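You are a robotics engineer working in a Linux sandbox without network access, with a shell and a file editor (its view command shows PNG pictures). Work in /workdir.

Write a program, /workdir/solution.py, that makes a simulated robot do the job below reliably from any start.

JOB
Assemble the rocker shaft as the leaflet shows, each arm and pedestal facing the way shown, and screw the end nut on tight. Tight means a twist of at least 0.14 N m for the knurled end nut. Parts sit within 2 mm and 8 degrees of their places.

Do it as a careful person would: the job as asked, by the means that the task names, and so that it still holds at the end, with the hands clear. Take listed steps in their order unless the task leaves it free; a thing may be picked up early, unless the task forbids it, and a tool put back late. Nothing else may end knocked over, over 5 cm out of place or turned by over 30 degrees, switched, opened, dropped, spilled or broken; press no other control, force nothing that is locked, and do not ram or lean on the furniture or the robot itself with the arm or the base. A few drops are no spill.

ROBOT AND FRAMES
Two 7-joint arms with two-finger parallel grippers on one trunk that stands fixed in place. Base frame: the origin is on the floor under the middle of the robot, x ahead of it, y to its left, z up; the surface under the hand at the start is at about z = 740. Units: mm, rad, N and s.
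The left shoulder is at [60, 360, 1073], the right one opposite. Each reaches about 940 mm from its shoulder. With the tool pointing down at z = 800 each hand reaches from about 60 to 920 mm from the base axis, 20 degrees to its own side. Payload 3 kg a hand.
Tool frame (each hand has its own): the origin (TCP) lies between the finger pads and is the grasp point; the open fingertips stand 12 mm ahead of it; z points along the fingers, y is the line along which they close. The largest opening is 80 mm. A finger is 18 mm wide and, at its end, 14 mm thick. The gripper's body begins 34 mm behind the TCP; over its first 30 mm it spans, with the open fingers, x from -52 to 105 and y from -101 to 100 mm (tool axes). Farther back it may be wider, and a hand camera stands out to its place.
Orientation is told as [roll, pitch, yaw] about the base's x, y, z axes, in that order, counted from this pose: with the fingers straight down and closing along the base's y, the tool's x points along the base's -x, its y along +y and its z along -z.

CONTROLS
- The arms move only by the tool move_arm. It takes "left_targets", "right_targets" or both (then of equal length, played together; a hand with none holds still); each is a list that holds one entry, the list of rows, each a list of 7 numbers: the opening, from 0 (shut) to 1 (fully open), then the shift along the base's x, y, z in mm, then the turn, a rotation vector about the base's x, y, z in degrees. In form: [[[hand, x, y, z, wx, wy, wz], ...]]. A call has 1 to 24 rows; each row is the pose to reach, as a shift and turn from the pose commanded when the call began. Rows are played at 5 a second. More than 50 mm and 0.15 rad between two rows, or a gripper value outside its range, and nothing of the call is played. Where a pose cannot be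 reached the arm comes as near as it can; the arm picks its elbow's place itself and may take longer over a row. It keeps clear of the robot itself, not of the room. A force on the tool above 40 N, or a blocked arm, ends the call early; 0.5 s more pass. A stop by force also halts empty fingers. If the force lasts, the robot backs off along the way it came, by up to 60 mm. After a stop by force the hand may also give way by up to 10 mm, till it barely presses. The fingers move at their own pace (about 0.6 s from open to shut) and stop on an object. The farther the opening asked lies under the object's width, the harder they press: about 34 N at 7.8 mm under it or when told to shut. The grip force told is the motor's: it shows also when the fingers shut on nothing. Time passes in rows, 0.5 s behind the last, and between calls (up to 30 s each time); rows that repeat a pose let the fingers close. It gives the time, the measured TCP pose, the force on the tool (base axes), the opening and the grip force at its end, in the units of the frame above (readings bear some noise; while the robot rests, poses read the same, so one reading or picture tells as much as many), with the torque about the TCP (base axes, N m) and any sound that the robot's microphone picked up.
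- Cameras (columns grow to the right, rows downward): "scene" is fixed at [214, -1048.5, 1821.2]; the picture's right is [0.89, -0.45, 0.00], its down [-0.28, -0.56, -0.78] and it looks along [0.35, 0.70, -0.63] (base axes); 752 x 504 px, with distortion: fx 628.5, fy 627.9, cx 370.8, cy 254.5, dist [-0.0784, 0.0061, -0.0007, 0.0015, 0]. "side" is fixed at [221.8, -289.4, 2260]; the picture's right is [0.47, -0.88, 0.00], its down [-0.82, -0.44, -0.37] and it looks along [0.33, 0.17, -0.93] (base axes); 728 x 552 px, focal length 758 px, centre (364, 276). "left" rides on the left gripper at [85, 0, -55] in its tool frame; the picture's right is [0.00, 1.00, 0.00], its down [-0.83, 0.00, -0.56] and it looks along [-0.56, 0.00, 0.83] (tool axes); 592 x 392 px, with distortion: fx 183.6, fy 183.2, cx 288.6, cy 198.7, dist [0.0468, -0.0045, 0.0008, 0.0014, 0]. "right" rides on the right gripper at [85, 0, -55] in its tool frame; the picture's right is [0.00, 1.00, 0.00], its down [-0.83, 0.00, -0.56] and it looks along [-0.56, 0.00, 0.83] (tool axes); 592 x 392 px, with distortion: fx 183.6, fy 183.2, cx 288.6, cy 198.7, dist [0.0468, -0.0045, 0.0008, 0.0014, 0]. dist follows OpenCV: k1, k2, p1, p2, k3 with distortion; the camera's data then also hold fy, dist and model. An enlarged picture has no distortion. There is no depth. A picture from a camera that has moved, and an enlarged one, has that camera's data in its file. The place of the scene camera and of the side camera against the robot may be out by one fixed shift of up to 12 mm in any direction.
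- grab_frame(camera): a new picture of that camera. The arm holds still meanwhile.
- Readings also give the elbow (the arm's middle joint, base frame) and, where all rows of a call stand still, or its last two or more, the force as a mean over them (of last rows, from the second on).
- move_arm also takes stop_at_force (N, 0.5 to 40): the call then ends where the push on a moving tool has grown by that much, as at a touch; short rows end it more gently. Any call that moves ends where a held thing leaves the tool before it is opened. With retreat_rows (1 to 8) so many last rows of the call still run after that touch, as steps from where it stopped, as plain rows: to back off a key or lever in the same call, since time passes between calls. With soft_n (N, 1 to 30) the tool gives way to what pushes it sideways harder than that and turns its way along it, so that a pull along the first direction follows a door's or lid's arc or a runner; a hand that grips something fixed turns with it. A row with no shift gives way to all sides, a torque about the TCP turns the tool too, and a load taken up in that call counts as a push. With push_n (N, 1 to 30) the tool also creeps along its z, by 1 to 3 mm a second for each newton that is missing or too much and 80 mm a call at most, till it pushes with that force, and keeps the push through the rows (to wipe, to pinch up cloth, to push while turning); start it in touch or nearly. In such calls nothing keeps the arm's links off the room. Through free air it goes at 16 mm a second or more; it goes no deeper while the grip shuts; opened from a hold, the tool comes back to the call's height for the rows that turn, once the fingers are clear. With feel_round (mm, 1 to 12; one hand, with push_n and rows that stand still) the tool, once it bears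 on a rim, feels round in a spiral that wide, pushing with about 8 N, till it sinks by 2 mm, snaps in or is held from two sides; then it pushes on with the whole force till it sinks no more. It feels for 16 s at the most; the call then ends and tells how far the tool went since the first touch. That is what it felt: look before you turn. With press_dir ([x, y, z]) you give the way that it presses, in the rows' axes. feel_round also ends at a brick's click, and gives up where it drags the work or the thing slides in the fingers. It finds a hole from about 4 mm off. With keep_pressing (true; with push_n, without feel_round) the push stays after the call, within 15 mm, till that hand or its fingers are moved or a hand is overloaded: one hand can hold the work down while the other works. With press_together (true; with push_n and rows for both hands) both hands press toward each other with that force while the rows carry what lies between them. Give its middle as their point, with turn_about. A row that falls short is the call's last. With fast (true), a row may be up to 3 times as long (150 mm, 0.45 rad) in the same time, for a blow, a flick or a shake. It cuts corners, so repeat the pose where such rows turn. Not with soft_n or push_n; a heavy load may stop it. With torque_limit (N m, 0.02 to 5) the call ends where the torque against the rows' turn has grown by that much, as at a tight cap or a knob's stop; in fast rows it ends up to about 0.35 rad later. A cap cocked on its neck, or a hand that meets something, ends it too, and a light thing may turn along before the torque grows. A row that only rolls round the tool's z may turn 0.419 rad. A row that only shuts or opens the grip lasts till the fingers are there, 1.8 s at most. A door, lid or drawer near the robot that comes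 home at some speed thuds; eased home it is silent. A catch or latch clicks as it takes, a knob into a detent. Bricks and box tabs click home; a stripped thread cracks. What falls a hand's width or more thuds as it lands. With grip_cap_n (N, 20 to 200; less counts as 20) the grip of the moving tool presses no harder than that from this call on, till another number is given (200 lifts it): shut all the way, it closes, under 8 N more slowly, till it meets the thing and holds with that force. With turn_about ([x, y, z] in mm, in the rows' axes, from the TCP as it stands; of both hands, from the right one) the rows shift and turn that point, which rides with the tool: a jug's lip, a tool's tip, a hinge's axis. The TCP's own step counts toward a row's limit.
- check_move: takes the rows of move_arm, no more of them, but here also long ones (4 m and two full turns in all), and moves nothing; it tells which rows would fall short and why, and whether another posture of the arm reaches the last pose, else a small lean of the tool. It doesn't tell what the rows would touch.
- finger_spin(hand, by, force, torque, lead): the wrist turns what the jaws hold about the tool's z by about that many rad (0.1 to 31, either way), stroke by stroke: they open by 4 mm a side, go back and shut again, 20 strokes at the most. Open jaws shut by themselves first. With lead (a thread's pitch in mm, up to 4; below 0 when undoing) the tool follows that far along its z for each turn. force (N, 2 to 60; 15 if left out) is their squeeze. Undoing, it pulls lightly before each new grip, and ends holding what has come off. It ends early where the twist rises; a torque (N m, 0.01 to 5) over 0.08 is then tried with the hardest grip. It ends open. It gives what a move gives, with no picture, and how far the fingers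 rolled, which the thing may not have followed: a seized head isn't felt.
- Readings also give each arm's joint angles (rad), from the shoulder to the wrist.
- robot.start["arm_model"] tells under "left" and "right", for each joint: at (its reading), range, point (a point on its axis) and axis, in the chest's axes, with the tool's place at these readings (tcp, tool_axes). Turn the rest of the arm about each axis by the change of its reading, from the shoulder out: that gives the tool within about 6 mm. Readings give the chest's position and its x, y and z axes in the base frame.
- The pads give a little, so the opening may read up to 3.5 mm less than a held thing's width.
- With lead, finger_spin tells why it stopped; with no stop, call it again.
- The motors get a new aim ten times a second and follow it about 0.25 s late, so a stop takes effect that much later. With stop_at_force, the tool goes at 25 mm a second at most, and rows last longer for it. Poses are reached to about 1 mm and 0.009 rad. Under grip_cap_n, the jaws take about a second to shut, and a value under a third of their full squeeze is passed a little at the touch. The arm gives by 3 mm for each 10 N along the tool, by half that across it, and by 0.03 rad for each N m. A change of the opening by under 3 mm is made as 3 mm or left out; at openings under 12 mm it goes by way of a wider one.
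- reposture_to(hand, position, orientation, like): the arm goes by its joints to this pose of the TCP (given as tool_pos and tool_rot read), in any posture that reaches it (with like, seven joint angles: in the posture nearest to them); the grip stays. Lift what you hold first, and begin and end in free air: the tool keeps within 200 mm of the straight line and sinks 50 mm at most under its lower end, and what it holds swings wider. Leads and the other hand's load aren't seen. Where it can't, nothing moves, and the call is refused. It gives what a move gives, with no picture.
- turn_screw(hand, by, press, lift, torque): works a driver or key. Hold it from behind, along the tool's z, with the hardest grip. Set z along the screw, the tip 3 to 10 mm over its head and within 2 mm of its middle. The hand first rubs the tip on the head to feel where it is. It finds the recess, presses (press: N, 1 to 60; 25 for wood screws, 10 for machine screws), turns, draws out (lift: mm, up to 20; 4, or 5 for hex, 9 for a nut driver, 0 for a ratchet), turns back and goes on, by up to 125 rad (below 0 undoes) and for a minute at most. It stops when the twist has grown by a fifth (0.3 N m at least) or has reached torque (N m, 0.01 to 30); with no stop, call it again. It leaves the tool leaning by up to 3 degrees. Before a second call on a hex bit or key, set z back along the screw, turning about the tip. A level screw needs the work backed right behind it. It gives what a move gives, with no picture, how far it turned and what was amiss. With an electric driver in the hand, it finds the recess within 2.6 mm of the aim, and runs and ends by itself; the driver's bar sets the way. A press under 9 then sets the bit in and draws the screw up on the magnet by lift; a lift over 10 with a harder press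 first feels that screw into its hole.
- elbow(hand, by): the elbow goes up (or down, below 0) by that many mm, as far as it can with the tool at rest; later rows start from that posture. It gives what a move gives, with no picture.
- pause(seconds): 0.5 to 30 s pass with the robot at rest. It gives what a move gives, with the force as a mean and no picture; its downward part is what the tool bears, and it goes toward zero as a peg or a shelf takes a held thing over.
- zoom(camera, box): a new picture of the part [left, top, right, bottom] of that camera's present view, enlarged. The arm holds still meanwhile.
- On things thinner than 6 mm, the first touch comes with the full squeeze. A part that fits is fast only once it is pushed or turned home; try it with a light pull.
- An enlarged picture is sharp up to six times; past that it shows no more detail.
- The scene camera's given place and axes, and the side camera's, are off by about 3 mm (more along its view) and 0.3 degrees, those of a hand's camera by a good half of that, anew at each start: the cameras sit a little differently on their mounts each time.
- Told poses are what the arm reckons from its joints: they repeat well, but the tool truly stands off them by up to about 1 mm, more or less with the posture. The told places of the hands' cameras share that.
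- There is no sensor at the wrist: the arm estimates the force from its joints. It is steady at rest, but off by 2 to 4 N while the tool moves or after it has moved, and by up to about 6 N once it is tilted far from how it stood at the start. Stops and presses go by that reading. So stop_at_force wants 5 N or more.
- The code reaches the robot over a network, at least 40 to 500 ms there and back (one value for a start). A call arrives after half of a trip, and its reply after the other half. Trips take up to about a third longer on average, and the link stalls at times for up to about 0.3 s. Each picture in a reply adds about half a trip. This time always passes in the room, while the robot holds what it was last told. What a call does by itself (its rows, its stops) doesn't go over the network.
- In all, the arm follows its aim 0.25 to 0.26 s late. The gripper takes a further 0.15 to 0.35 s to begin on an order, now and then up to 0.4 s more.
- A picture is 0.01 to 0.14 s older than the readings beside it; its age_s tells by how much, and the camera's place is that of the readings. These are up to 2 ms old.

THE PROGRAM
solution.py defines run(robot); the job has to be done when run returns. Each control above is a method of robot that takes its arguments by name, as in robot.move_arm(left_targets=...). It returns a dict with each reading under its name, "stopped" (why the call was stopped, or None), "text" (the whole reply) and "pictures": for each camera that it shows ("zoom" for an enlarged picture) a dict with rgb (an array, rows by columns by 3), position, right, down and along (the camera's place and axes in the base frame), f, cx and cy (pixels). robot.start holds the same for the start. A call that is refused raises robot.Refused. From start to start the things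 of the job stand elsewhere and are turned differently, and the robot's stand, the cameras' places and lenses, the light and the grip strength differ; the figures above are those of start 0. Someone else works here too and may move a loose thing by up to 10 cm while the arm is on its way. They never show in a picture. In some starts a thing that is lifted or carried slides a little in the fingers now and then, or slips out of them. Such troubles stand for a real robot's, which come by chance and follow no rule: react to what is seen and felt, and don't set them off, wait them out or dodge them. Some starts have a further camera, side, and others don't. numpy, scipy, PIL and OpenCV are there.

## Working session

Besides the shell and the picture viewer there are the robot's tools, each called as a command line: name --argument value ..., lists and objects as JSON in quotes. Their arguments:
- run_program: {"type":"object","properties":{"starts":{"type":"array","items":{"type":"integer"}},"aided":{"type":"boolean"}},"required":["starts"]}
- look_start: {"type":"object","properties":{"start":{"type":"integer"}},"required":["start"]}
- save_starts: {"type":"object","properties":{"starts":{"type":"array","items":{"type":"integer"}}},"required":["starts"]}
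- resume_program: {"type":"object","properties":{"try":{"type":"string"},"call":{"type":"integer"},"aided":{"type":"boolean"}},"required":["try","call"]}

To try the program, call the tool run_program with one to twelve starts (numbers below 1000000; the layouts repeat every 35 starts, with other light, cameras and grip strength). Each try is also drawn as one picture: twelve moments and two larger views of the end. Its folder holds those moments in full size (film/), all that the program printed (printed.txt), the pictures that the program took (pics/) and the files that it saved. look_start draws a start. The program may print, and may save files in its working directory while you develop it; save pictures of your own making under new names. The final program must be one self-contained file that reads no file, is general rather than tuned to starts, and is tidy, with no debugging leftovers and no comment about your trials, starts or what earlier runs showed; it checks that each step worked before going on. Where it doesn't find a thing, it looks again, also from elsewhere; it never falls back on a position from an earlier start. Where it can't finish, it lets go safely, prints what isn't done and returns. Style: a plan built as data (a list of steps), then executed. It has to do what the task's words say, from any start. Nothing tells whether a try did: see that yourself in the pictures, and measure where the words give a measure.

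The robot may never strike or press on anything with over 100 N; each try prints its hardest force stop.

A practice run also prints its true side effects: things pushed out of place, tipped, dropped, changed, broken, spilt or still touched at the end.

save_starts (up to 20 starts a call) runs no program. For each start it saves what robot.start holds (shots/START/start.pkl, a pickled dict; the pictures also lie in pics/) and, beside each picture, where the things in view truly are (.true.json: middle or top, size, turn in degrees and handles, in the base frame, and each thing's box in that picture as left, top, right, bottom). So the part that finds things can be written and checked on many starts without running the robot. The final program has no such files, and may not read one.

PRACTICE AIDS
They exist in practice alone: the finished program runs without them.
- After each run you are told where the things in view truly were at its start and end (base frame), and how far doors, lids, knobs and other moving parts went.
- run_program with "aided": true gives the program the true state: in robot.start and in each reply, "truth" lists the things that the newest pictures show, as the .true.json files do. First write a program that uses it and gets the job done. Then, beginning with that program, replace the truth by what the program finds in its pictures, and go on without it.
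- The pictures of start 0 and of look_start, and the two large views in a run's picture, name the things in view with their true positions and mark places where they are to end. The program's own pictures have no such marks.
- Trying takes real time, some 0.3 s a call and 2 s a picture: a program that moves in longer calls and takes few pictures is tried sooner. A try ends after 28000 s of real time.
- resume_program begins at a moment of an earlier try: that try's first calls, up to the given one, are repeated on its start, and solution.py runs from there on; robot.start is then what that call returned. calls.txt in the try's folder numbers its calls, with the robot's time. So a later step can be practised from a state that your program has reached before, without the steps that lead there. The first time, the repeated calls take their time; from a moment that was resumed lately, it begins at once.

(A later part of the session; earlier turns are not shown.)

```bash
cd /workdir; cat src/c_vision.py
```

```text
# -------------------------------------------------------------------------------------- vision

class View:
    """A picture without distortion. The camera's axes are right, down and along."""

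    def __init__(self, rgb, camera, lens, valid=None):
        self.camera, self.lens = camera, lens
        self.tone = np.log(cv2.GaussianBlur(rgb.astype(np.float32), (0, 0), 0.9) + 10)
        self.clear = np.ones(rgb.shape[:2], bool) if valid is None else valid

    def local(self, points):
        return (points - self.camera[:3, 3]) @ self.camera[:3, :3]

    def pixels(self, local):
        return local[..., :2] / local[..., 2:] * self.lens[0, 0] + self.lens[:2, 2]

    def project(self, points):
        return self.pixels(self.local(points))

    def on_level(self, pixel, z):
        ray = self.camera[:3, :3] @ np.linalg.solve(self.lens, [*pixel, 1.0])
        return self.camera[:3, 3] + ray * (z - self.camera[2, 3]) / ray[2]

    def scale(self, point):
        """Pixels for each mm at that point."""
        return self.lens[0, 0] / self.local(point)[2]

    def silhouette(self, shape, pose, grow=0.0, corner=(0, 0), size=None):
        """The pixels that a shape covers, widened by some pixels, in a window of the picture."""
        mask = np.zeros(size or self.clear.shape, np.uint8)
        for solid in shape.solids:
            local = self.local(apply(pose, solid))
            ahead, behind = local[local[:, 2] > 8], local[local[:, 2] <= 8, None]
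            cuts = ahead + (behind - ahead) * (ahead[:, 2:] - 8) / (ahead - behind)[..., 2:]
            flat = self.pixels(np.r_[ahead, cuts.reshape(-1, 3)]) - corner
            if len(flat):
                cv2.fillConvexPoly(mask, cv2.convexHull(np.int32(np.round(flat * 8))), 1, shift=3)
        return widened(mask, grow)

    def hide(self, shape, pose, grow=0.0):
        self.clear = self.clear & ~self.silhouette(shape, pose, grow)

    def cut(self, window):
        """The part of the view within a slice of rows and one of columns."""
        piece = copy.copy(self)
        piece.tone, piece.clear, piece.lens = self.tone[window].copy(), self.clear[window], self.lens.copy()
        piece.lens[:2, 2] -= window[1].start, window[0].start
        return piece

    def table_scale(self):
        """Pixels for each mm on the table, in a view from above."""
        return self.lens[0, 0] / (self.camera[2, 3] - TABLE)


def widened(mask, pixels):
    """A mask made wider, or narrower for a number below zero."""
    size = 2 * int(round(abs(pixels))) + 1
    disc = cv2.getStructuringElement(cv2.MORPH_ELLIPSE, (size, size))
    return (cv2.dilate if pixels > 0 else cv2.erode)(mask.astype(np.uint8), disc) > 0


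def sample(image, pixels):
    return cv2.remap(image.astype(np.float32, copy=False), np.float32(pixels), None, cv2.INTER_LINEAR)


def outline(view, shape, pose, spacing):
    """Points on a shape's visible edges, in its own frame, and their normals in the picture."""
    lines = []
    for solid in shape.solids:
        flat = np.float32(view.project(apply(pose, solid)))
        lines.append(solid[cv2.convexHull(flat, returnPoints=False)[:, 0]])
    eye = apply(inverse(pose), view.camera[:3, 3])
    lines += [rim for rim, facing in shape.rims if unit(eye - rim[0]) @ facing > 0.15]
    free = view.clear & ~view.silhouette(shape, pose, -1.5)
    points, normals = [np.zeros((0, 3))], [np.zeros((0, 2))]
    for index, line in enumerate(lines):
        loop = np.r_[line, line[:1]]
        sides = np.diff(view.project(apply(pose, loop)), axis=0)
        run = np.r_[0, np.cumsum(norm(sides))]
        marks = np.linspace(0, run[-1], int(np.clip(run[-1] / spacing, 8, 400)), endpoint=False)
        dots = np.transpose([np.interp(marks, run, column) for column in loop.T])
        mask = free if index < len(shape.solids) else view.clear
        shown = sample(mask, view.project(apply(pose, dots))[None])[0] > 0.5
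        points.append(dots[shown])
        normals.append(unit(sides[np.searchsorted(run, marks[shown], "right") - 1, ::-1] * (1, -1)))
    return np.vstack(points), np.vstack(normals)


def edge_evidence(view, shape, pose, offsets):
    """Edge strength across each outline point at offsets in mm, and how each nudge shifts it."""
    scale = view.scale(pose[:3, 3])
    points, normals = outline(view, shape, pose, max(2.0, 1.2 * scale))
    if not len(points):
        return np.zeros((0, len(offsets))), np.zeros((0, 6))
    flat = view.project(apply(pose, points))
    slopes = [np.sum((view.project(apply(nudged(pose, step), points)) - flat) * normals, 1)
              for step in 1e-3 * np.eye(6)]
    line = flat[:, None] + scale * offsets[:, None] * normals[:, None]
    across = normals[:, None]
    along = 0.4 * scale * across[..., ::-1] * (1, -1)
    change = sum(sample(view.tone, line + across + way * along) - sample(view.tone, line - across + way * along)
                 for way in (-1, 0, 1)) / 3
    grey = change.mean(2, keepdims=True)
    strength = np.hypot(grey[..., 0], 1.5 * norm(change - grey))
    strength *= sample(view.clear, line) > 0.99
    return strength / (strength + 0.15), np.transpose(slopes) * 1e3 / scale


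GUESSES = np.r_[np.zeros((1, 6)), np.random.default_rng(1).normal(size=(1500, 6))]


def fit(views, shape, pose, spread):
    """Lays a shape on the edges in the views; gives its pose and the share of it that they bear out.

    The spread says how far the pose may be off along and about its own axes, in mm and degrees.
    """
    spread = np.r_[spread[:3], np.radians(spread[3:])] + 1e-6
    first, share = pose, 0.0
    reach = 2.5 * max(spread[:3].max(), 20 * spread[3:].max()) + 1
    offsets = np.arange(-round(reach * 10), round(reach * 10) + 1) / 10
    for width in (1.0, 0.5, 0.25, 0, 0, 0, 0):
        strength, slopes = map(np.vstack, zip(*(edge_evidence(view, shape, pose, offsets) for view in views)))
        if len(slopes) < 12:
            return first, 0.0
        off = difference(first, pose) / spread
        if width:
            soft = cv2.GaussianBlur(strength, (0, 1), 0.8 * width * reach, sigmaY=1e-3)
            steps = width * GUESSES
            cells = np.int32(np.round(10 * ((steps * spread) @ slopes.T - offsets[0])))
            score = soft[np.arange(len(soft)), np.clip(cells, 0, len(offsets) - 1)].mean(1)
            step = steps[np.argmax(score - 0.002 * np.sum((steps + off) ** 2, 1))]
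        else:
            peaks = (strength > np.roll(strength, 1, 1)) & (strength >= np.roll(strength, -1, 1))
            best = np.argmax(strength * peaks * np.exp(-offsets ** 2 / 2), 1)
            miss, sharp = offsets[best], (strength * peaks)[np.arange(len(best)), best]
            share = float(np.mean(np.exp(-miss ** 2) * np.minimum(sharp / 0.3, 1) ** 2))
            weights = sharp * np.maximum(1 - (miss / 1.5) ** 2, 0) ** 2
            terms = slopes * spread
            step = np.linalg.solve(terms.T * weights @ terms + np.eye(6), terms.T * weights @ miss - off)
        pose = nudged(pose, step * spread)
    return pose, share


def from_above(tiles, camera, area, scale):
    """Joins one camera's pictures to a view straight down on an area (near, far, right, left)."""
    near, far, right, left = area
    level = np.eye(4)
    level[:3] = np.transpose([(0, -1, 0), (-1, 0, 0), (0, 0, -1), camera[:3, 3]])
    x, y, z = camera[:3, 3]
    lens = scale * np.array([[z - TABLE, 0, left - y], [0, z - TABLE, far - x], [0, 0, 1 / scale]])
    size = int(scale * (left - right)), int(scale * (far - near))
    total = np.zeros((size[1], size[0], 4), np.float32)
    for rgb, tile_lens in tiles:
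        inside = np.pad(np.ones(np.subtract(rgb.shape[:2], 2), np.uint8), 1)
        weight = cv2.distanceTransform(inside, cv2.DIST_L1, 3)[..., None]
        warp = lens @ level[:3, :3].T @ camera[:3, :3] @ np.linalg.inv(tile_lens)
        total += cv2.warpPerspective(np.dstack([rgb * weight, weight]), warp, size)
    return View(total[..., :3] / np.maximum(total[..., 3:], 1e-3), level, lens, total[..., 3] > 2)


def level_out(view):
    """Makes the tones of a view from above count from that of the table near each pixel."""
    tone = view.tone
    for slack in (0.13, 0.08):
        plain = view.clear & (np.ptp(tone, axis=2) < slack) & (np.abs(tone[..., 1]) < 0.9)
        sums = cv2.resize(np.dstack([tone, np.ones_like(plain)]) * plain[..., None], None,
                          fx=0.125, fy=0.125, interpolation=cv2.INTER_AREA)
        sums = cv2.GaussianBlur(sums, (0, 0), 3 * view.table_scale())
        tone = tone - cv2.resize(sums[..., :3] / (sums[..., 3:] + 0.02), plain.shape[::-1])
    view.tone = tone


def colour_masks(view):
    """Sorts the pixels of a view, whose tones count from that of the table, by their colour."""
    light = view.tone[..., 1]
    red, blue = view.tone[..., 0] - light, view.tone[..., 2] - light
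    masks = {
        "red": (red > 0.28) & (blue > -0.12),
        "blue": (blue > 0.45) & (red < -0.2) & (blue + red > 0.05),
        "green": (red < -0.25) & (blue + red < 0.05),
        "brass": blue < -0.28,
        "grey": (blue - red > 0.11) & (np.abs(red) < 0.25)}
    masks["thing"] = (masks["red"] | (blue - red > 0.09) | (light < -0.65)) & ~masks["green"]
    return masks


def match(view, mask, shape, pose, reach):
    """The pose, shifted level by up to reach, whose silhouette best fills the mask, and its score."""
    corners = shape.corners(pose)
    middle, flat = corners.mean(0), view.project(corners)
    scale = view.scale(middle)
    corner = np.floor(flat.min(0) - 5 * scale)
    size = np.int32(flat.max(0) + 5 * scale - corner)
    inside = view.silhouette(shape, pose, 0, corner, tuple(size[::-1]))
    around = widened(inside, 4 * scale) & ~inside
    template = np.float32(inside / inside.sum() - around / around.sum()) / 2
    margin = int(reach * scale)
    shift = np.c_[np.eye(2), margin - corner]
    marked, clear = (cv2.warpAffine(image.view(np.uint8), shift, tuple(size + 2 * margin), flags=cv2.INTER_NEAREST)
                     for image in (mask, view.clear))
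    scores = cv2.matchTemplate(np.float32(clear * (2.0 * marked - 1)), template, cv2.TM_CCORR)
    _, score, _, place = cv2.minMaxLoc(scores)
    return shifted(pose, view.on_level(view.project(middle) + place - margin, middle[2]) - middle), score


def best_of(results):
    return max(results, key=lambda result: result[1])


def find_stand(views):
    """The stand's pose, or None."""
    greens = [colour_masks(view)["green"] for view in views]
    pose, _ = best_of(match(view, green, PLATE, frame((700, 0, TABLE), yaw), 300)
                      for view, green in zip(views, greens) for yaw in range(-24, 25, 4))
    pose, _ = fit(views, PLATE, pose, (4, 4, 0, 0, 0, 2))
    pose, share = fit(views, STAND, pose, (1.5, 1.5, 0, 0, 0, 0.7))
    return pose if share > 0.4 else None


def find_card(views, card, stand):
    """The pose of one of the leaning cards, or None."""
    papers = [(view, colour_masks(view)["thing"]) for view in views]
    where = apply(stand, card.place)
    for reach, yaws in ((130, range(-15, 16, 5)), (25, np.arange(-15, 16, 1.5))):
        pose, score = best_of(match(view, paper, card.foot(), frame(where, yaw, card.slope), reach)
                              for view, paper in papers for yaw in yaws)
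        where = pose[:3, 3]
    return pose if score > 0.15 else None


def find_parts(view, stand):
    """The parts that a view from above shows, and the pixels where it shows none."""
    masks, scale, parts = colour_masks(view), view.table_scale(), []
    bare = view.clear & ~masks["thing"] & ~masks["brass"]
    for colour, bridge in (("red", 15), ("blue", 15), ("brass", 10), ("grey", 4)):
        marked = widened(widened(masks[colour] & view.clear, -0.7 * scale), 0.7 * scale)
        while marked.any():
            blobs = widened(widened(marked & view.clear, bridge * scale), -bridge * scale) | marked
            _, labels, stats, centres = cv2.connectedComponentsWithStats(blobs.view(np.uint8))
            largest = 1 + stats[1:, cv2.CC_STAT_AREA].argmax()
            area, centre = stats[largest, cv2.CC_STAT_AREA] / scale ** 2, centres[largest]
            if area < 120:
                break
            window = tuple(slice(max(0, int(at - 110 * scale)), int(at + 110 * scale)) for at in centre[::-1])
            mask = blobs if colour == "brass" else masks["thing"] | blobs
            floor = floor_at(view.on_level(centre, TABLE + 15), stand)
            part = area < 6000 and explain(view.cut(window), mask[window], colour, floor,
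                                           centre - (window[1].start, window[0].start))
            if part:
                parts.append(part)
                view.hide(part.kind.shape, part.pose, 2 * scale)
            marked &= view.clear if part and (marked & ~view.clear).any() else labels != largest
    return parts, bare


def floor_at(point, stand):
    """The height of what a part lies on at that point: the table, or the stand's plate."""
    local, corners = apply(inverse(stand), point)[:2], PLATE.solids[0][:, :2]
    return TABLE + PLATE_TOP * np.all((corners.min(0) < local) & (local < corners.max(0)))


def explain(view, mask, colour, floor, pixel):
    """The part of this colour that best explains the blob at a pixel; or None."""
    guesses = []
    for kind in (kind for kind in KINDS.values() if kind.colour == colour):
        for number, rest in enumerate(kind.rests()):
            shape, middle = kind.shape.moved(rest), kind.middle(rest)
            place = view.on_level(pixel, floor + middle[2]) - middle
            turns = range(0, 360, 12) if kind.facing or lean(rest) > 10 else (0,)
            matches = sorted((match(view, mask, shape, frame(place, yaw), 16) for yaw in turns), key=lambda m: -m[1])
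            guesses += [(filled + 0.06 * (number == 0), kind, rest, pose, len(turns) > 1) for pose, filled in matches[:3]]
    least, readings = max(0.5, max(guess[0] for guess in guesses) - 0.2), [(None, 1.05)]
    for filled, kind, rest, pose, turns in guesses:
        if filled > least:
            pose, share = fit([view], kind.shape.moved(rest), pose, (2, 2, 0, 0, 0, 5 * turns))
            part = Part(kind, pose @ rest)
            if share > 0.45:
                readings.append((part, filled + share + likeness(view, part)))
    return best_of(readings)[0]


def likeness(view, part):
    """A score that tells the grey parts apart: a pedestal is light, the table shows through the spring,
    and the nut is plain but for the bore at its lower end."""
    def vote(value, limit, doubt):
        return 0.15 * np.clip((value - limit) / doubt, -1, 1)

    shape, scale = part.kind.shape, view.table_scale()
    inside = view.silhouette(shape, part.pose, -2.5 * scale) & view.clear
    if part.kind.colour != "grey" or not inside.any():
        return 0.0
    light = np.median(view.tone[inside, 1])
    if shape is PEDESTAL:
        return 2 * vote(light, -0.2, 0.2)
    hue = view.tone[..., 2] - view.tone[..., 0]
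    ripple = np.median(np.abs(cv2.GaussianBlur(hue, (0, 0), 0.5 * scale) - cv2.GaussianBlur(hue, (0, 0), 2 * scale))[inside])
    if shape is SPRING:
        return vote(ripple, 0.024, 0.006) + 2 * min(0, vote(-light, 0.5, 0.2))
    sees_top = apply(inverse(part.pose), view.camera[:3, 3])[2] > 0
    bore, face = (sample(view.tone[..., 1], view.project(apply(part.pose, circle(radius, sees_top * part.kind.height)))[None]).mean()
                  for radius in (2.5, 8))
    return vote(-ripple, -0.024, 0.006) + min(0, vote(face - bore, 0.2, 0.1) * (-1 if sees_top else 1)) + 2 * min(0, vote(-light, -0.1, 0.1))
```

```bash
cd /workdir; cat src/d_kin.py src/e_plan.py
```

```text
# ---------------------------------------------------------------------------------- kinematics

UPPER_ARM, FOREARM = 326.6, 392.8       # from the shoulder to the elbow, and on to the wrist
ELBOW_SETS = np.radians([14.63, 12.13])  # how far these two links' own axes point above the elbow
WRIST_LINK, HAND_LINK = 88.0, 207.0     # from the wrist to the tool's axis, and along it to the TCP


class Kinematics:
    """One arm with its elbow at the highest, for many tool poses at once."""

    def __init__(self, model, chest):
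        self.shoulder = np.add(model["point"][0], chest)
        self.sense = np.sign(model["axis"][0][2])     # the two arms are mirror images
        self.low, self.high = np.array(model["range"]).T + [[0.08], [-0.08]]
        self.low[3], self.low[5] = 0.6, 0.25

    def solve(self, poses):
        """The joint angles, whether they reach the poses, and the balls that fill the forearm."""
        along = poses[:, :3, 2]
        flange = poses[:, :3, 3] - HAND_LINK * along
        forearm, link = flange - self.shoulder, 0
        for _ in range(10):
            wanted = unit(forearm - dot(forearm, along)[:, None] * along)
            link = unit(link + 1.5 * wanted)
            wrist = flange - WRIST_LINK * link
            reach = wrist - self.shoulder
            span = np.clip(norm(reach), 100, UPPER_ARM + FOREARM)
            slope, outward = np.arccos(reach[:, 2] / norm(reach)), unit(reach * (1, 1, 0))
            drop = slope + ELBOW_SETS[1] + corner(FOREARM, span, UPPER_ARM)
            forearm = np.sin(drop)[:, None] * outward + np.cos(drop)[:, None] * UP
        rise, side = slope - ELBOW_SETS[0] - corner(UPPER_ARM, span, FOREARM), np.cross(link, along)
        joints = np.transpose([
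            self.sense * np.arctan2(reach[:, 1], reach[:, 0]), rise, 0 * rise, drop - rise,
            self.sense * twist(np.cross(UP, outward), side, forearm), np.arccos(dot(forearm, along)),
            self.sense * twist(-link, poses[:, :3, 0], along)])
        joints[:, 6] -= 2 * np.pi * (joints[:, 6] > self.high[6])
        reached = (norm(link - wanted) < 0.02) & np.all((self.low < joints) & (joints < self.high), 1)
        centres = wrist[:, None] + FOREARM_BALLS[:, :3] @ np.stack([-forearm, self.sense * side, link], 1)
        return joints, reached, np.dstack([centres, np.tile(FOREARM_BALLS[:, 3], (len(poses), 1))])

    def strain(self, joints):
        """A cost for being near the end of the reach or of a joint's range."""
        return 8 * np.maximum(0.35 - np.minimum(joints - self.low, self.high - joints), 0).sum(1)

    def angles(self, poses):
        """The tool's yaw, pitch and roll, with the yaw counted the way that the wrist is wound."""
        offset = poses[:, :3, 3] - 150 * poses[:, :3, 2] - self.shoulder
        bearing = np.degrees(np.arctan2(offset[:, 1], offset[:, 0]))
        angles = Rotation.from_matrix(poses[:, :3, :3] * (-1, 1, -1)).as_euler("ZYX", degrees=True)
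        unwound = bearing - self.sense * np.degrees(self.low[6] + self.high[6]) / 2
        angles[:, 0] = unwound + wrapped(angles[:, 0] - unwound)
        return angles

    def line(self, start, end, step):
        """Poses in short steps from one pose to another, turning the way that the wrist allows."""
        ends = np.array([start, end])
        angles = self.angles(ends)
        if norm(difference(start, end)[3:]) < 0.3:
            angles[1, 0] = angles[0, 0] + wrapped(angles[1, 0] - angles[0, 0])
        count = int(max(norm((end - start)[:3, 3]) / step, np.abs(angles[1] - angles[0]).sum() / 6)) + 1
        return shifted(tool_frames(np.linspace(*angles, count + 1)), np.linspace(*ends[:, :3, 3], count + 1))[1:]

    def hand_balls(self, opening):
        """Balls that fill the gripper, in the tool frame."""
        finger = FINGER_BALLS + (0, opening / 2, 0, 0)
        return np.r_[BODY_BALLS * (1, self.sense, 1, 1), finger, finger * (1, -1, 1, 1)]


def corner(first, second, opposite):
    """A triangle's angle between two of its sides."""
    return np.arccos(np.clip((first ** 2 + second ** 2 - opposite ** 2) / (2 * first * second), -1, 1))


def twist(start, end, axis):
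    return np.arctan2(dot(np.cross(start, end), axis), dot(start, end))


# Balls of the forearm: back from the wrist, along the wrist's axis, toward the tool's axis; radius.
FOREARM_BALLS = np.array([
    (0, 0, 0, 54), (0, 40, 0, 57), (0, 82, 0, 56), (40, 88, 0, 46), (80, 88, 0, 42), (120, 80, 0, 44),
    (160, 55, 0, 54), (200, 25, 0, 62), (240, 0, 0, 64), (290, 0, 0, 66), (340, 0, 0, 70), (0, 0, 44, 54)], float)

# Balls of the gripper's body, its camera and the last links, in the tool frame.
BODY_BALLS = np.array(
    [(x, y, -44, 12) for x in (-10, 10) for y in np.linspace(-90, 90, 13)]
    + [(0, y, z, r) for z, r in ((-58, 25), (-80, 28)) for y in np.linspace(-79, 79, 9)]
    + [(0, y, -92, 35) for y in (-25, 0, 25)]
    + [(0, 55, -108, 22), (0, 82, -102, 22), (90, 0, -64, 24), (64, 0, -80, 13), (46, 0, -92, 13)]
    + [(x, -66, -120, 27) for x in (-13, 13)]
    + [(0, 0, z, 50) for z in (-130, -160, -195, -230, -250)], float)

# Balls of one finger, with y counted outward from its pad.
FINGER_BALLS = np.array(
    [(x, y, z, 2) for x in (-7, 0, 7) for y in (2, 12) for z in (10, 3, -4)]
    + [(x, 10, -13, 7) for x in (-3, 3)] + [(0, 15, -25, 11)], float)


def placed(balls, poses):
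    """Balls given in a frame, for each of that frame's poses."""
    centres = balls[:, :3] @ poses[:, :3, :3].transpose(0, 2, 1) + poses[:, None, :3, 3]
    return np.concatenate([centres, np.broadcast_to(balls[:, 3:], centres.shape[:2] + (1,))], 2)


# ------------------------------------------------------------------------------------ planning

SAFE_Z = 995.0      # a TCP this high carries any part over the shaft
ROOMY = 20.0        # more clearance than this counts as the same
TIGHT = 9.0         # with less clearance than this, the arm feels its way
EASY = 9.0          # a way that costs no more than this needs no improving
PITCHES = (0, -9, 10, -18, 20, -26, 30, 42, 54)
BAYS = ((50, -140, 0), (50, 140, 0))    # beside the stand, where a hand has room


class Room:
    """What the robot has to keep clear of, as boxes with rounded upright edges."""

    def __init__(self, things):
        self.boxes = []
        for shape, pose in things:
            for solid in shape.solids:
                low, high = solid.min(0), solid.max(0)
                half = (high - low) / 2
                rounding = half[0] if len(solid) > 8 and abs(half[0] - half[1]) < 0.01 else 0.0
                bounds = apply(pose, box(*zip(low, high)))
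                self.boxes.append((bounds.min(0), bounds.max(0), pose @ frame(low + half),
                                   half - (rounding, rounding, 0), rounding))
        self.boxes.sort(key=lambda entry: -entry[1][2])

    def clearance(self, balls):
        """For each set of balls, the least distance to a box; far below zero if one is in the table."""
        flat = balls.reshape(-1, 4)
        least = np.where(flat[:, 2] - flat[:, 3] < TABLE, -ROOMY, ROOMY)
        x, y, z, radius = flat.T
        spans = np.array([x - radius, x + radius, y - radius, y + radius, z - radius])
        index = np.arange(len(flat))
        for low, high, pose, half, rounding in self.boxes:
            kept = spans[4] < high[2] + ROOMY
            if kept.sum() < 0.7 * len(kept):
                spans, index = spans[:, kept], index[kept]
            near = index[(spans[0] < high[0] + ROOMY) & (spans[1] > low[0] - ROOMY) & (spans[4] < high[2] + ROOMY)
                         & (spans[2] < high[1] + ROOMY) & (spans[3] > low[1] - ROOMY)]
            beyond = np.maximum(np.abs((flat[near, :3] - pose[:3, 3]) @ pose[:3, :3]) - half, 0)
            level = np.maximum(np.hypot(beyond[:, 0], beyond[:, 1]) - rounding, 0)
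            least[near] = np.minimum(least[near], np.hypot(level, beyond[:, 2]) - radius[near])
        return least.reshape(balls.shape[:-1]).min(-1)

    def check(self, arm, poses, opening, load=None):
        """The clearance at each tool pose, far below zero out of reach, and the arm's strain there."""
        joints, reached, forearm = arm.solve(poses)
        clearance = np.where(reached, self.clearance(forearm), -99.0)
        balls = arm.hand_balls(opening) if load is None else np.r_[arm.hand_balls(opening), load]
        open_question = clearance > -8
        clearance[open_question] = np.minimum(clearance[open_question],
                                              self.clearance(placed(balls, poses[open_question])))
        return clearance, arm.strain(joints)

    def cost(self, arm, poses, opening):
        """How awkward it is to come straight down to each pose; infinite where it can't be done."""
        clearance, strain = self.check(arm, poses, opening)
        possible = (clearance > 1) & arm.solve(raised(poses, SAFE_Z))[1]
        return np.where(possible, 12 / np.maximum(clearance, 1) + strain, np.inf)

    def shows(self, cameras, point):
        """Whether each hand camera has a free view of a point on the table, ahead of the fingers."""
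        eyes, shares = cameras[:, :3, 3], np.linspace(0, 1, 25)[:, None]
        ray = point + 12 * UP + shares * (eyes - point - 12 * UP)[:, None]
        cone = np.dstack([ray, np.minimum(18 * (1 - shares), ray[..., 2:] - TABLE - 27)])
        x, y, z = np.einsum("ni,nij->jn", point - eyes, cameras[:, :3, :3])
        return (self.clearance(cone) > 0) & (np.abs(x) < 0.9 * z) & (-0.75 * z < y) & (y < 0.15 * z)

    def route(self, arm, start, goal, opening, load=None, shaft=None):
        """Tool poses that go up and across until they are over the goal; or None.

        A load stays as low as is clear, and for the shaft it rises only when it is near.
        """
        is_short = gap(start, goal) < 40 and norm(difference(start, goal)[3:]) < 0.3
        heights = (0, 800, 860) * bool(is_short or load is not None) + (SAFE_Z, 1040, 1090)
        ways = [[raised(start, z), raised(goal, z)] for z in heights]
        if shaft is not None:
            sides = unit((start - shaft)[:3, 3] * (1, 1, 0)), np.array([-1, 0, 0])
            feet = [shifted(goal, 130 * side - (0, 0, goal[2, 3])) for side in sides]
            ways = [[raised(start, z), raised(foot, z), raised(foot, goal[2, 3] + 10), shifted(goal, 10 * UP)]
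                    for z in (800, 860) for foot in feet if gap(start, shaft) > 150] + ways[3:]
        middle = (540, (start[1, 3] + goal[1, 3]) / 2, 1070)
        ways.append([raised(start, 1070), *(shifted(end, middle - end[:3, 3]) for end in (start, goal)),
                     raised(goal, 1070)])
        for stops in ways:
            across = np.concatenate([arm.line(*ends, 15) for ends in zip(stops, stops[1:])])
            if self.check(arm, np.array([stops[0], *across]), opening, load)[0].min() > TIGHT:
                step = 40 if load is None else 25
                return np.concatenate([arm.line(*ends, step) for ends in zip([start, *stops], stops)])
        return None


def load_balls(shape, pose):
    """Small balls that mark out a shape."""
    points = np.vstack([solid[::max(1, len(solid) // 12)] for solid in shape.solids])
    return np.c_[apply(pose, points), np.full(len(points), 1)]


def cheapest(ways):
    return min(filter(None, ways), key=lambda way: way.cost, default=None)


@dataclass
class Lookout:
    """A place from which a hand can look at something."""

    cost: float
    hand: "Hand"
    pose: np.ndarray


def lookout(room, hand, point, heights):
    """The best place from which a hand can look at a point on the table; or None."""
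    yaw, ahead, z = grid(range(-180, 180, 30), (0, 60, 120, 180, 250), heights).T
    poses = tool_frames(np.c_[yaw, 0 * yaw, 0 * yaw])
    poses[:, :3, 3] = point + (ahead[:, None] - 85) * poses[:, :3, 0]
    poses[:, 2, 3] = z
    cameras = poses @ hand.mount
    costs = 4 * room.cost(hand.arm, poses, hand.opening) + np.abs(yaw) / 60 + hand.effort(poses)
    costs += norm(cameras[:, :3, 3] - point) / 60 + 3 * np.abs(ahead / (z - TABLE) - 0.4)
    costs[~room.shows(cameras, point)] = np.inf
    return Lookout(costs.min(), hand, poses[costs.argmin()]) if np.isfinite(costs.min()) else None


@dataclass
class Grasp:
    """A way to take a part, and where it is to be let go."""

    cost: float
    hand: "Hand"
    part: Part
    pose: np.ndarray        # the tool's pose at the grasp
    opening: float          # the jaws' opening on the way down
    width: float            # the part's width between the pads
    held: np.ndarray        # the part's pose in the tool frame, once the pads have squared it
    target: np.ndarray = None


def grasps(room, hand, part, pitches=PITCHES, rough=False):
    """The ways in which a hand can take a part, the best first. A rough grasp may turn or tilt it."""
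    kind = part.kind
    rolls = np.array([0, -0.5, 0.5, -1, 1] if rough else [0]) * kind.roll
    number, pitch, roll = grid(range(len(kind.grips)), pitches, rolls).T
    turn, x, width, skew = np.array(kind.grips, float)[np.int32(number)].T
    closing = tool_frames(np.c_[turn, 0 * x, 0 * x])[:, :3, 1] @ part.pose[:3, :3].T
    yaw = np.degrees(np.arctan2(-closing[:, 0], closing[:, 1])) + skew
    places = apply(part.pose, np.c_[x, 0 * x, 0 * x + kind.height / 2]) + (kind.hold - kind.height / 2) * UP
    poses = shifted(tool_frames(np.c_[yaw, pitch, roll]), places)
    poses = raised(poses, TABLE + 3 - (poses[:, 2, :3] @ box((-9, 9), (-33, 33), (12,)).T).min(1))
    usable = (np.abs(closing[:, 2]) < 0.15) & (rough | (np.abs(skew) <= (18 if kind.shape is ARM else 9)))
    costs, openings = np.full(len(poses), np.inf), width + 16
    for size, spare in itertools.product(set(width), (16, 8)):
        chosen = np.flatnonzero(usable & (width == size))
        cost = room.cost(hand.arm, poses[chosen], size + spare) + (16 - spare) / 4
        openings[chosen[cost < costs[chosen]]] = size + spare
        costs[chosen] = np.minimum(cost, costs[chosen])
    costs += np.abs(pitch) / 8 + np.abs(roll) / 4 + np.abs(skew) / 9 + width / 20 + hand.effort(poses)
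    for i in np.argsort(costs)[:np.isfinite(costs).sum()]:
        held = inverse(tool_frame(poses[i, :3, 3], yaw[i], pitch[i])) @ part.pose
        yield Grasp(costs[i], hand, part, poses[i], openings[i], width[i], held)


def transfer(room, ways, targets, bias):
    """The best of these grasps that can bring the part to one of the targets, which each add a cost."""
    best = None
    for grasp in ways:
        if best and best.cost < grasp.cost + 1.5:
            break
        drops, arm = targets @ inverse(grasp.held), grasp.hand.arm
        costs = room.cost(arm, drops, grasp.width + 4) + np.abs(arm.angles(drops)[:, 0]) / 150 + bias
        if np.isfinite(costs.min()):
            best = cheapest([best, replace(grasp, cost=grasp.cost + costs.min(), target=targets[costs.argmin()])])
    return best


@dataclass
class Slide:
    """A way to slide a part over the table under one fingertip."""

    cost: float
    hand: "Hand"
    part: Part
    pose: np.ndarray        # the tool's pose at the touch
    shift: np.ndarray
    opening: float = OPEN


def free_runs(room, part):
    """Straight runs, as rows of shifts, along which a part can slide without a bump."""
    marks = load_balls(part.kind.shape, part.pose)
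    marks[:, 2] = TABLE + 3
    least = min(2.0, room.clearance(marks) - 0.1)
    for angle in np.radians(range(0, 360, 20)):
        shifts = np.outer(np.arange(12, 150, 12), (np.cos(angle), np.sin(angle), 0, 0))
        yield shifts[:np.cumprod(room.clearance(marks + shifts[:, None]) > least).sum(), :3]


def slides(room, hand, part):
    """For each place to which a hand can slide a part, the best way to do so."""
    angles = grid(range(-180, 180, 9), range(-30, 61, 9), range(-48, 49, 9))
    turns = tool_frames(angles)
    corners = box((-9, 9), (-54, -40, 40, 54), (12,)) @ turns[:, :3, :3].transpose(0, 2, 1)
    weights = np.exp(corners[..., 2].min(1, keepdims=True) - corners[..., 2])[..., None]
    tips = (weights * corners).sum(1) / weights.sum(1)
    poses = np.concatenate([shifted(turns, spot - 2 * UP - tips) for spot in apply(part.pose, part.kind.spots)])
    starts, awkward = room.check(hand.arm, poses, OPEN)
    awkward += np.resize(np.abs(angles[:, 1:]).sum(1) / 30, len(poses)) + 3 * (np.arange(len(poses)) >= len(turns))
    starts[~hand.arm.solve(raised(poses, SAFE_Z))[1]] = -99
    chosen = np.argsort(awkward - starts)[:min(400, np.sum(starts > -5))]
    for shifts in free_runs(room, part):
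        alive, least = chosen, starts[chosen]
        for shift in shifts:
            least = np.minimum(least, room.check(hand.arm, shifted(poses[alive], shift), OPEN)[0])
            alive, least = alive[least > -5], least[least > -5]
            if not len(alive):
                break
            costs = 90 / (least + 8) + awkward[alive]
            yield Slide(costs.min(), hand, part, poses[alive[costs.argmin()]], shift)


def best_slide(room, hands, part, stand):
    """The slide after which a part is easiest to take, else the one that brings it most into the open."""
    def shade(shift):
        return norm((part.pose[:3, 3] + shift - apply(stand, BAYS))[:, :2]).min()

    def trouble(slide):
        there = Part(part.kind, shifted(part.pose, slide.shift))
        grasp = cheapest(next(grasps(room, hand, there, rough=True), None) for hand in hands)
        return min(grasp.cost, 25) if grasp else 25 + shade(slide.shift) / 5

    options = [slide for hand in hands for slide in slides(room, hand, part)]
    options.sort(key=lambda slide: slide.cost + shade(slide.shift) / 6)
    judged = []
    for slide in options:
        if len(judged) < 24 and all(norm(slide.shift - other.shift) > 18 for other in judged):
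            judged.append(replace(slide, cost=slide.cost / 2 + trouble(slide)))
    return cheapest(judged)
```

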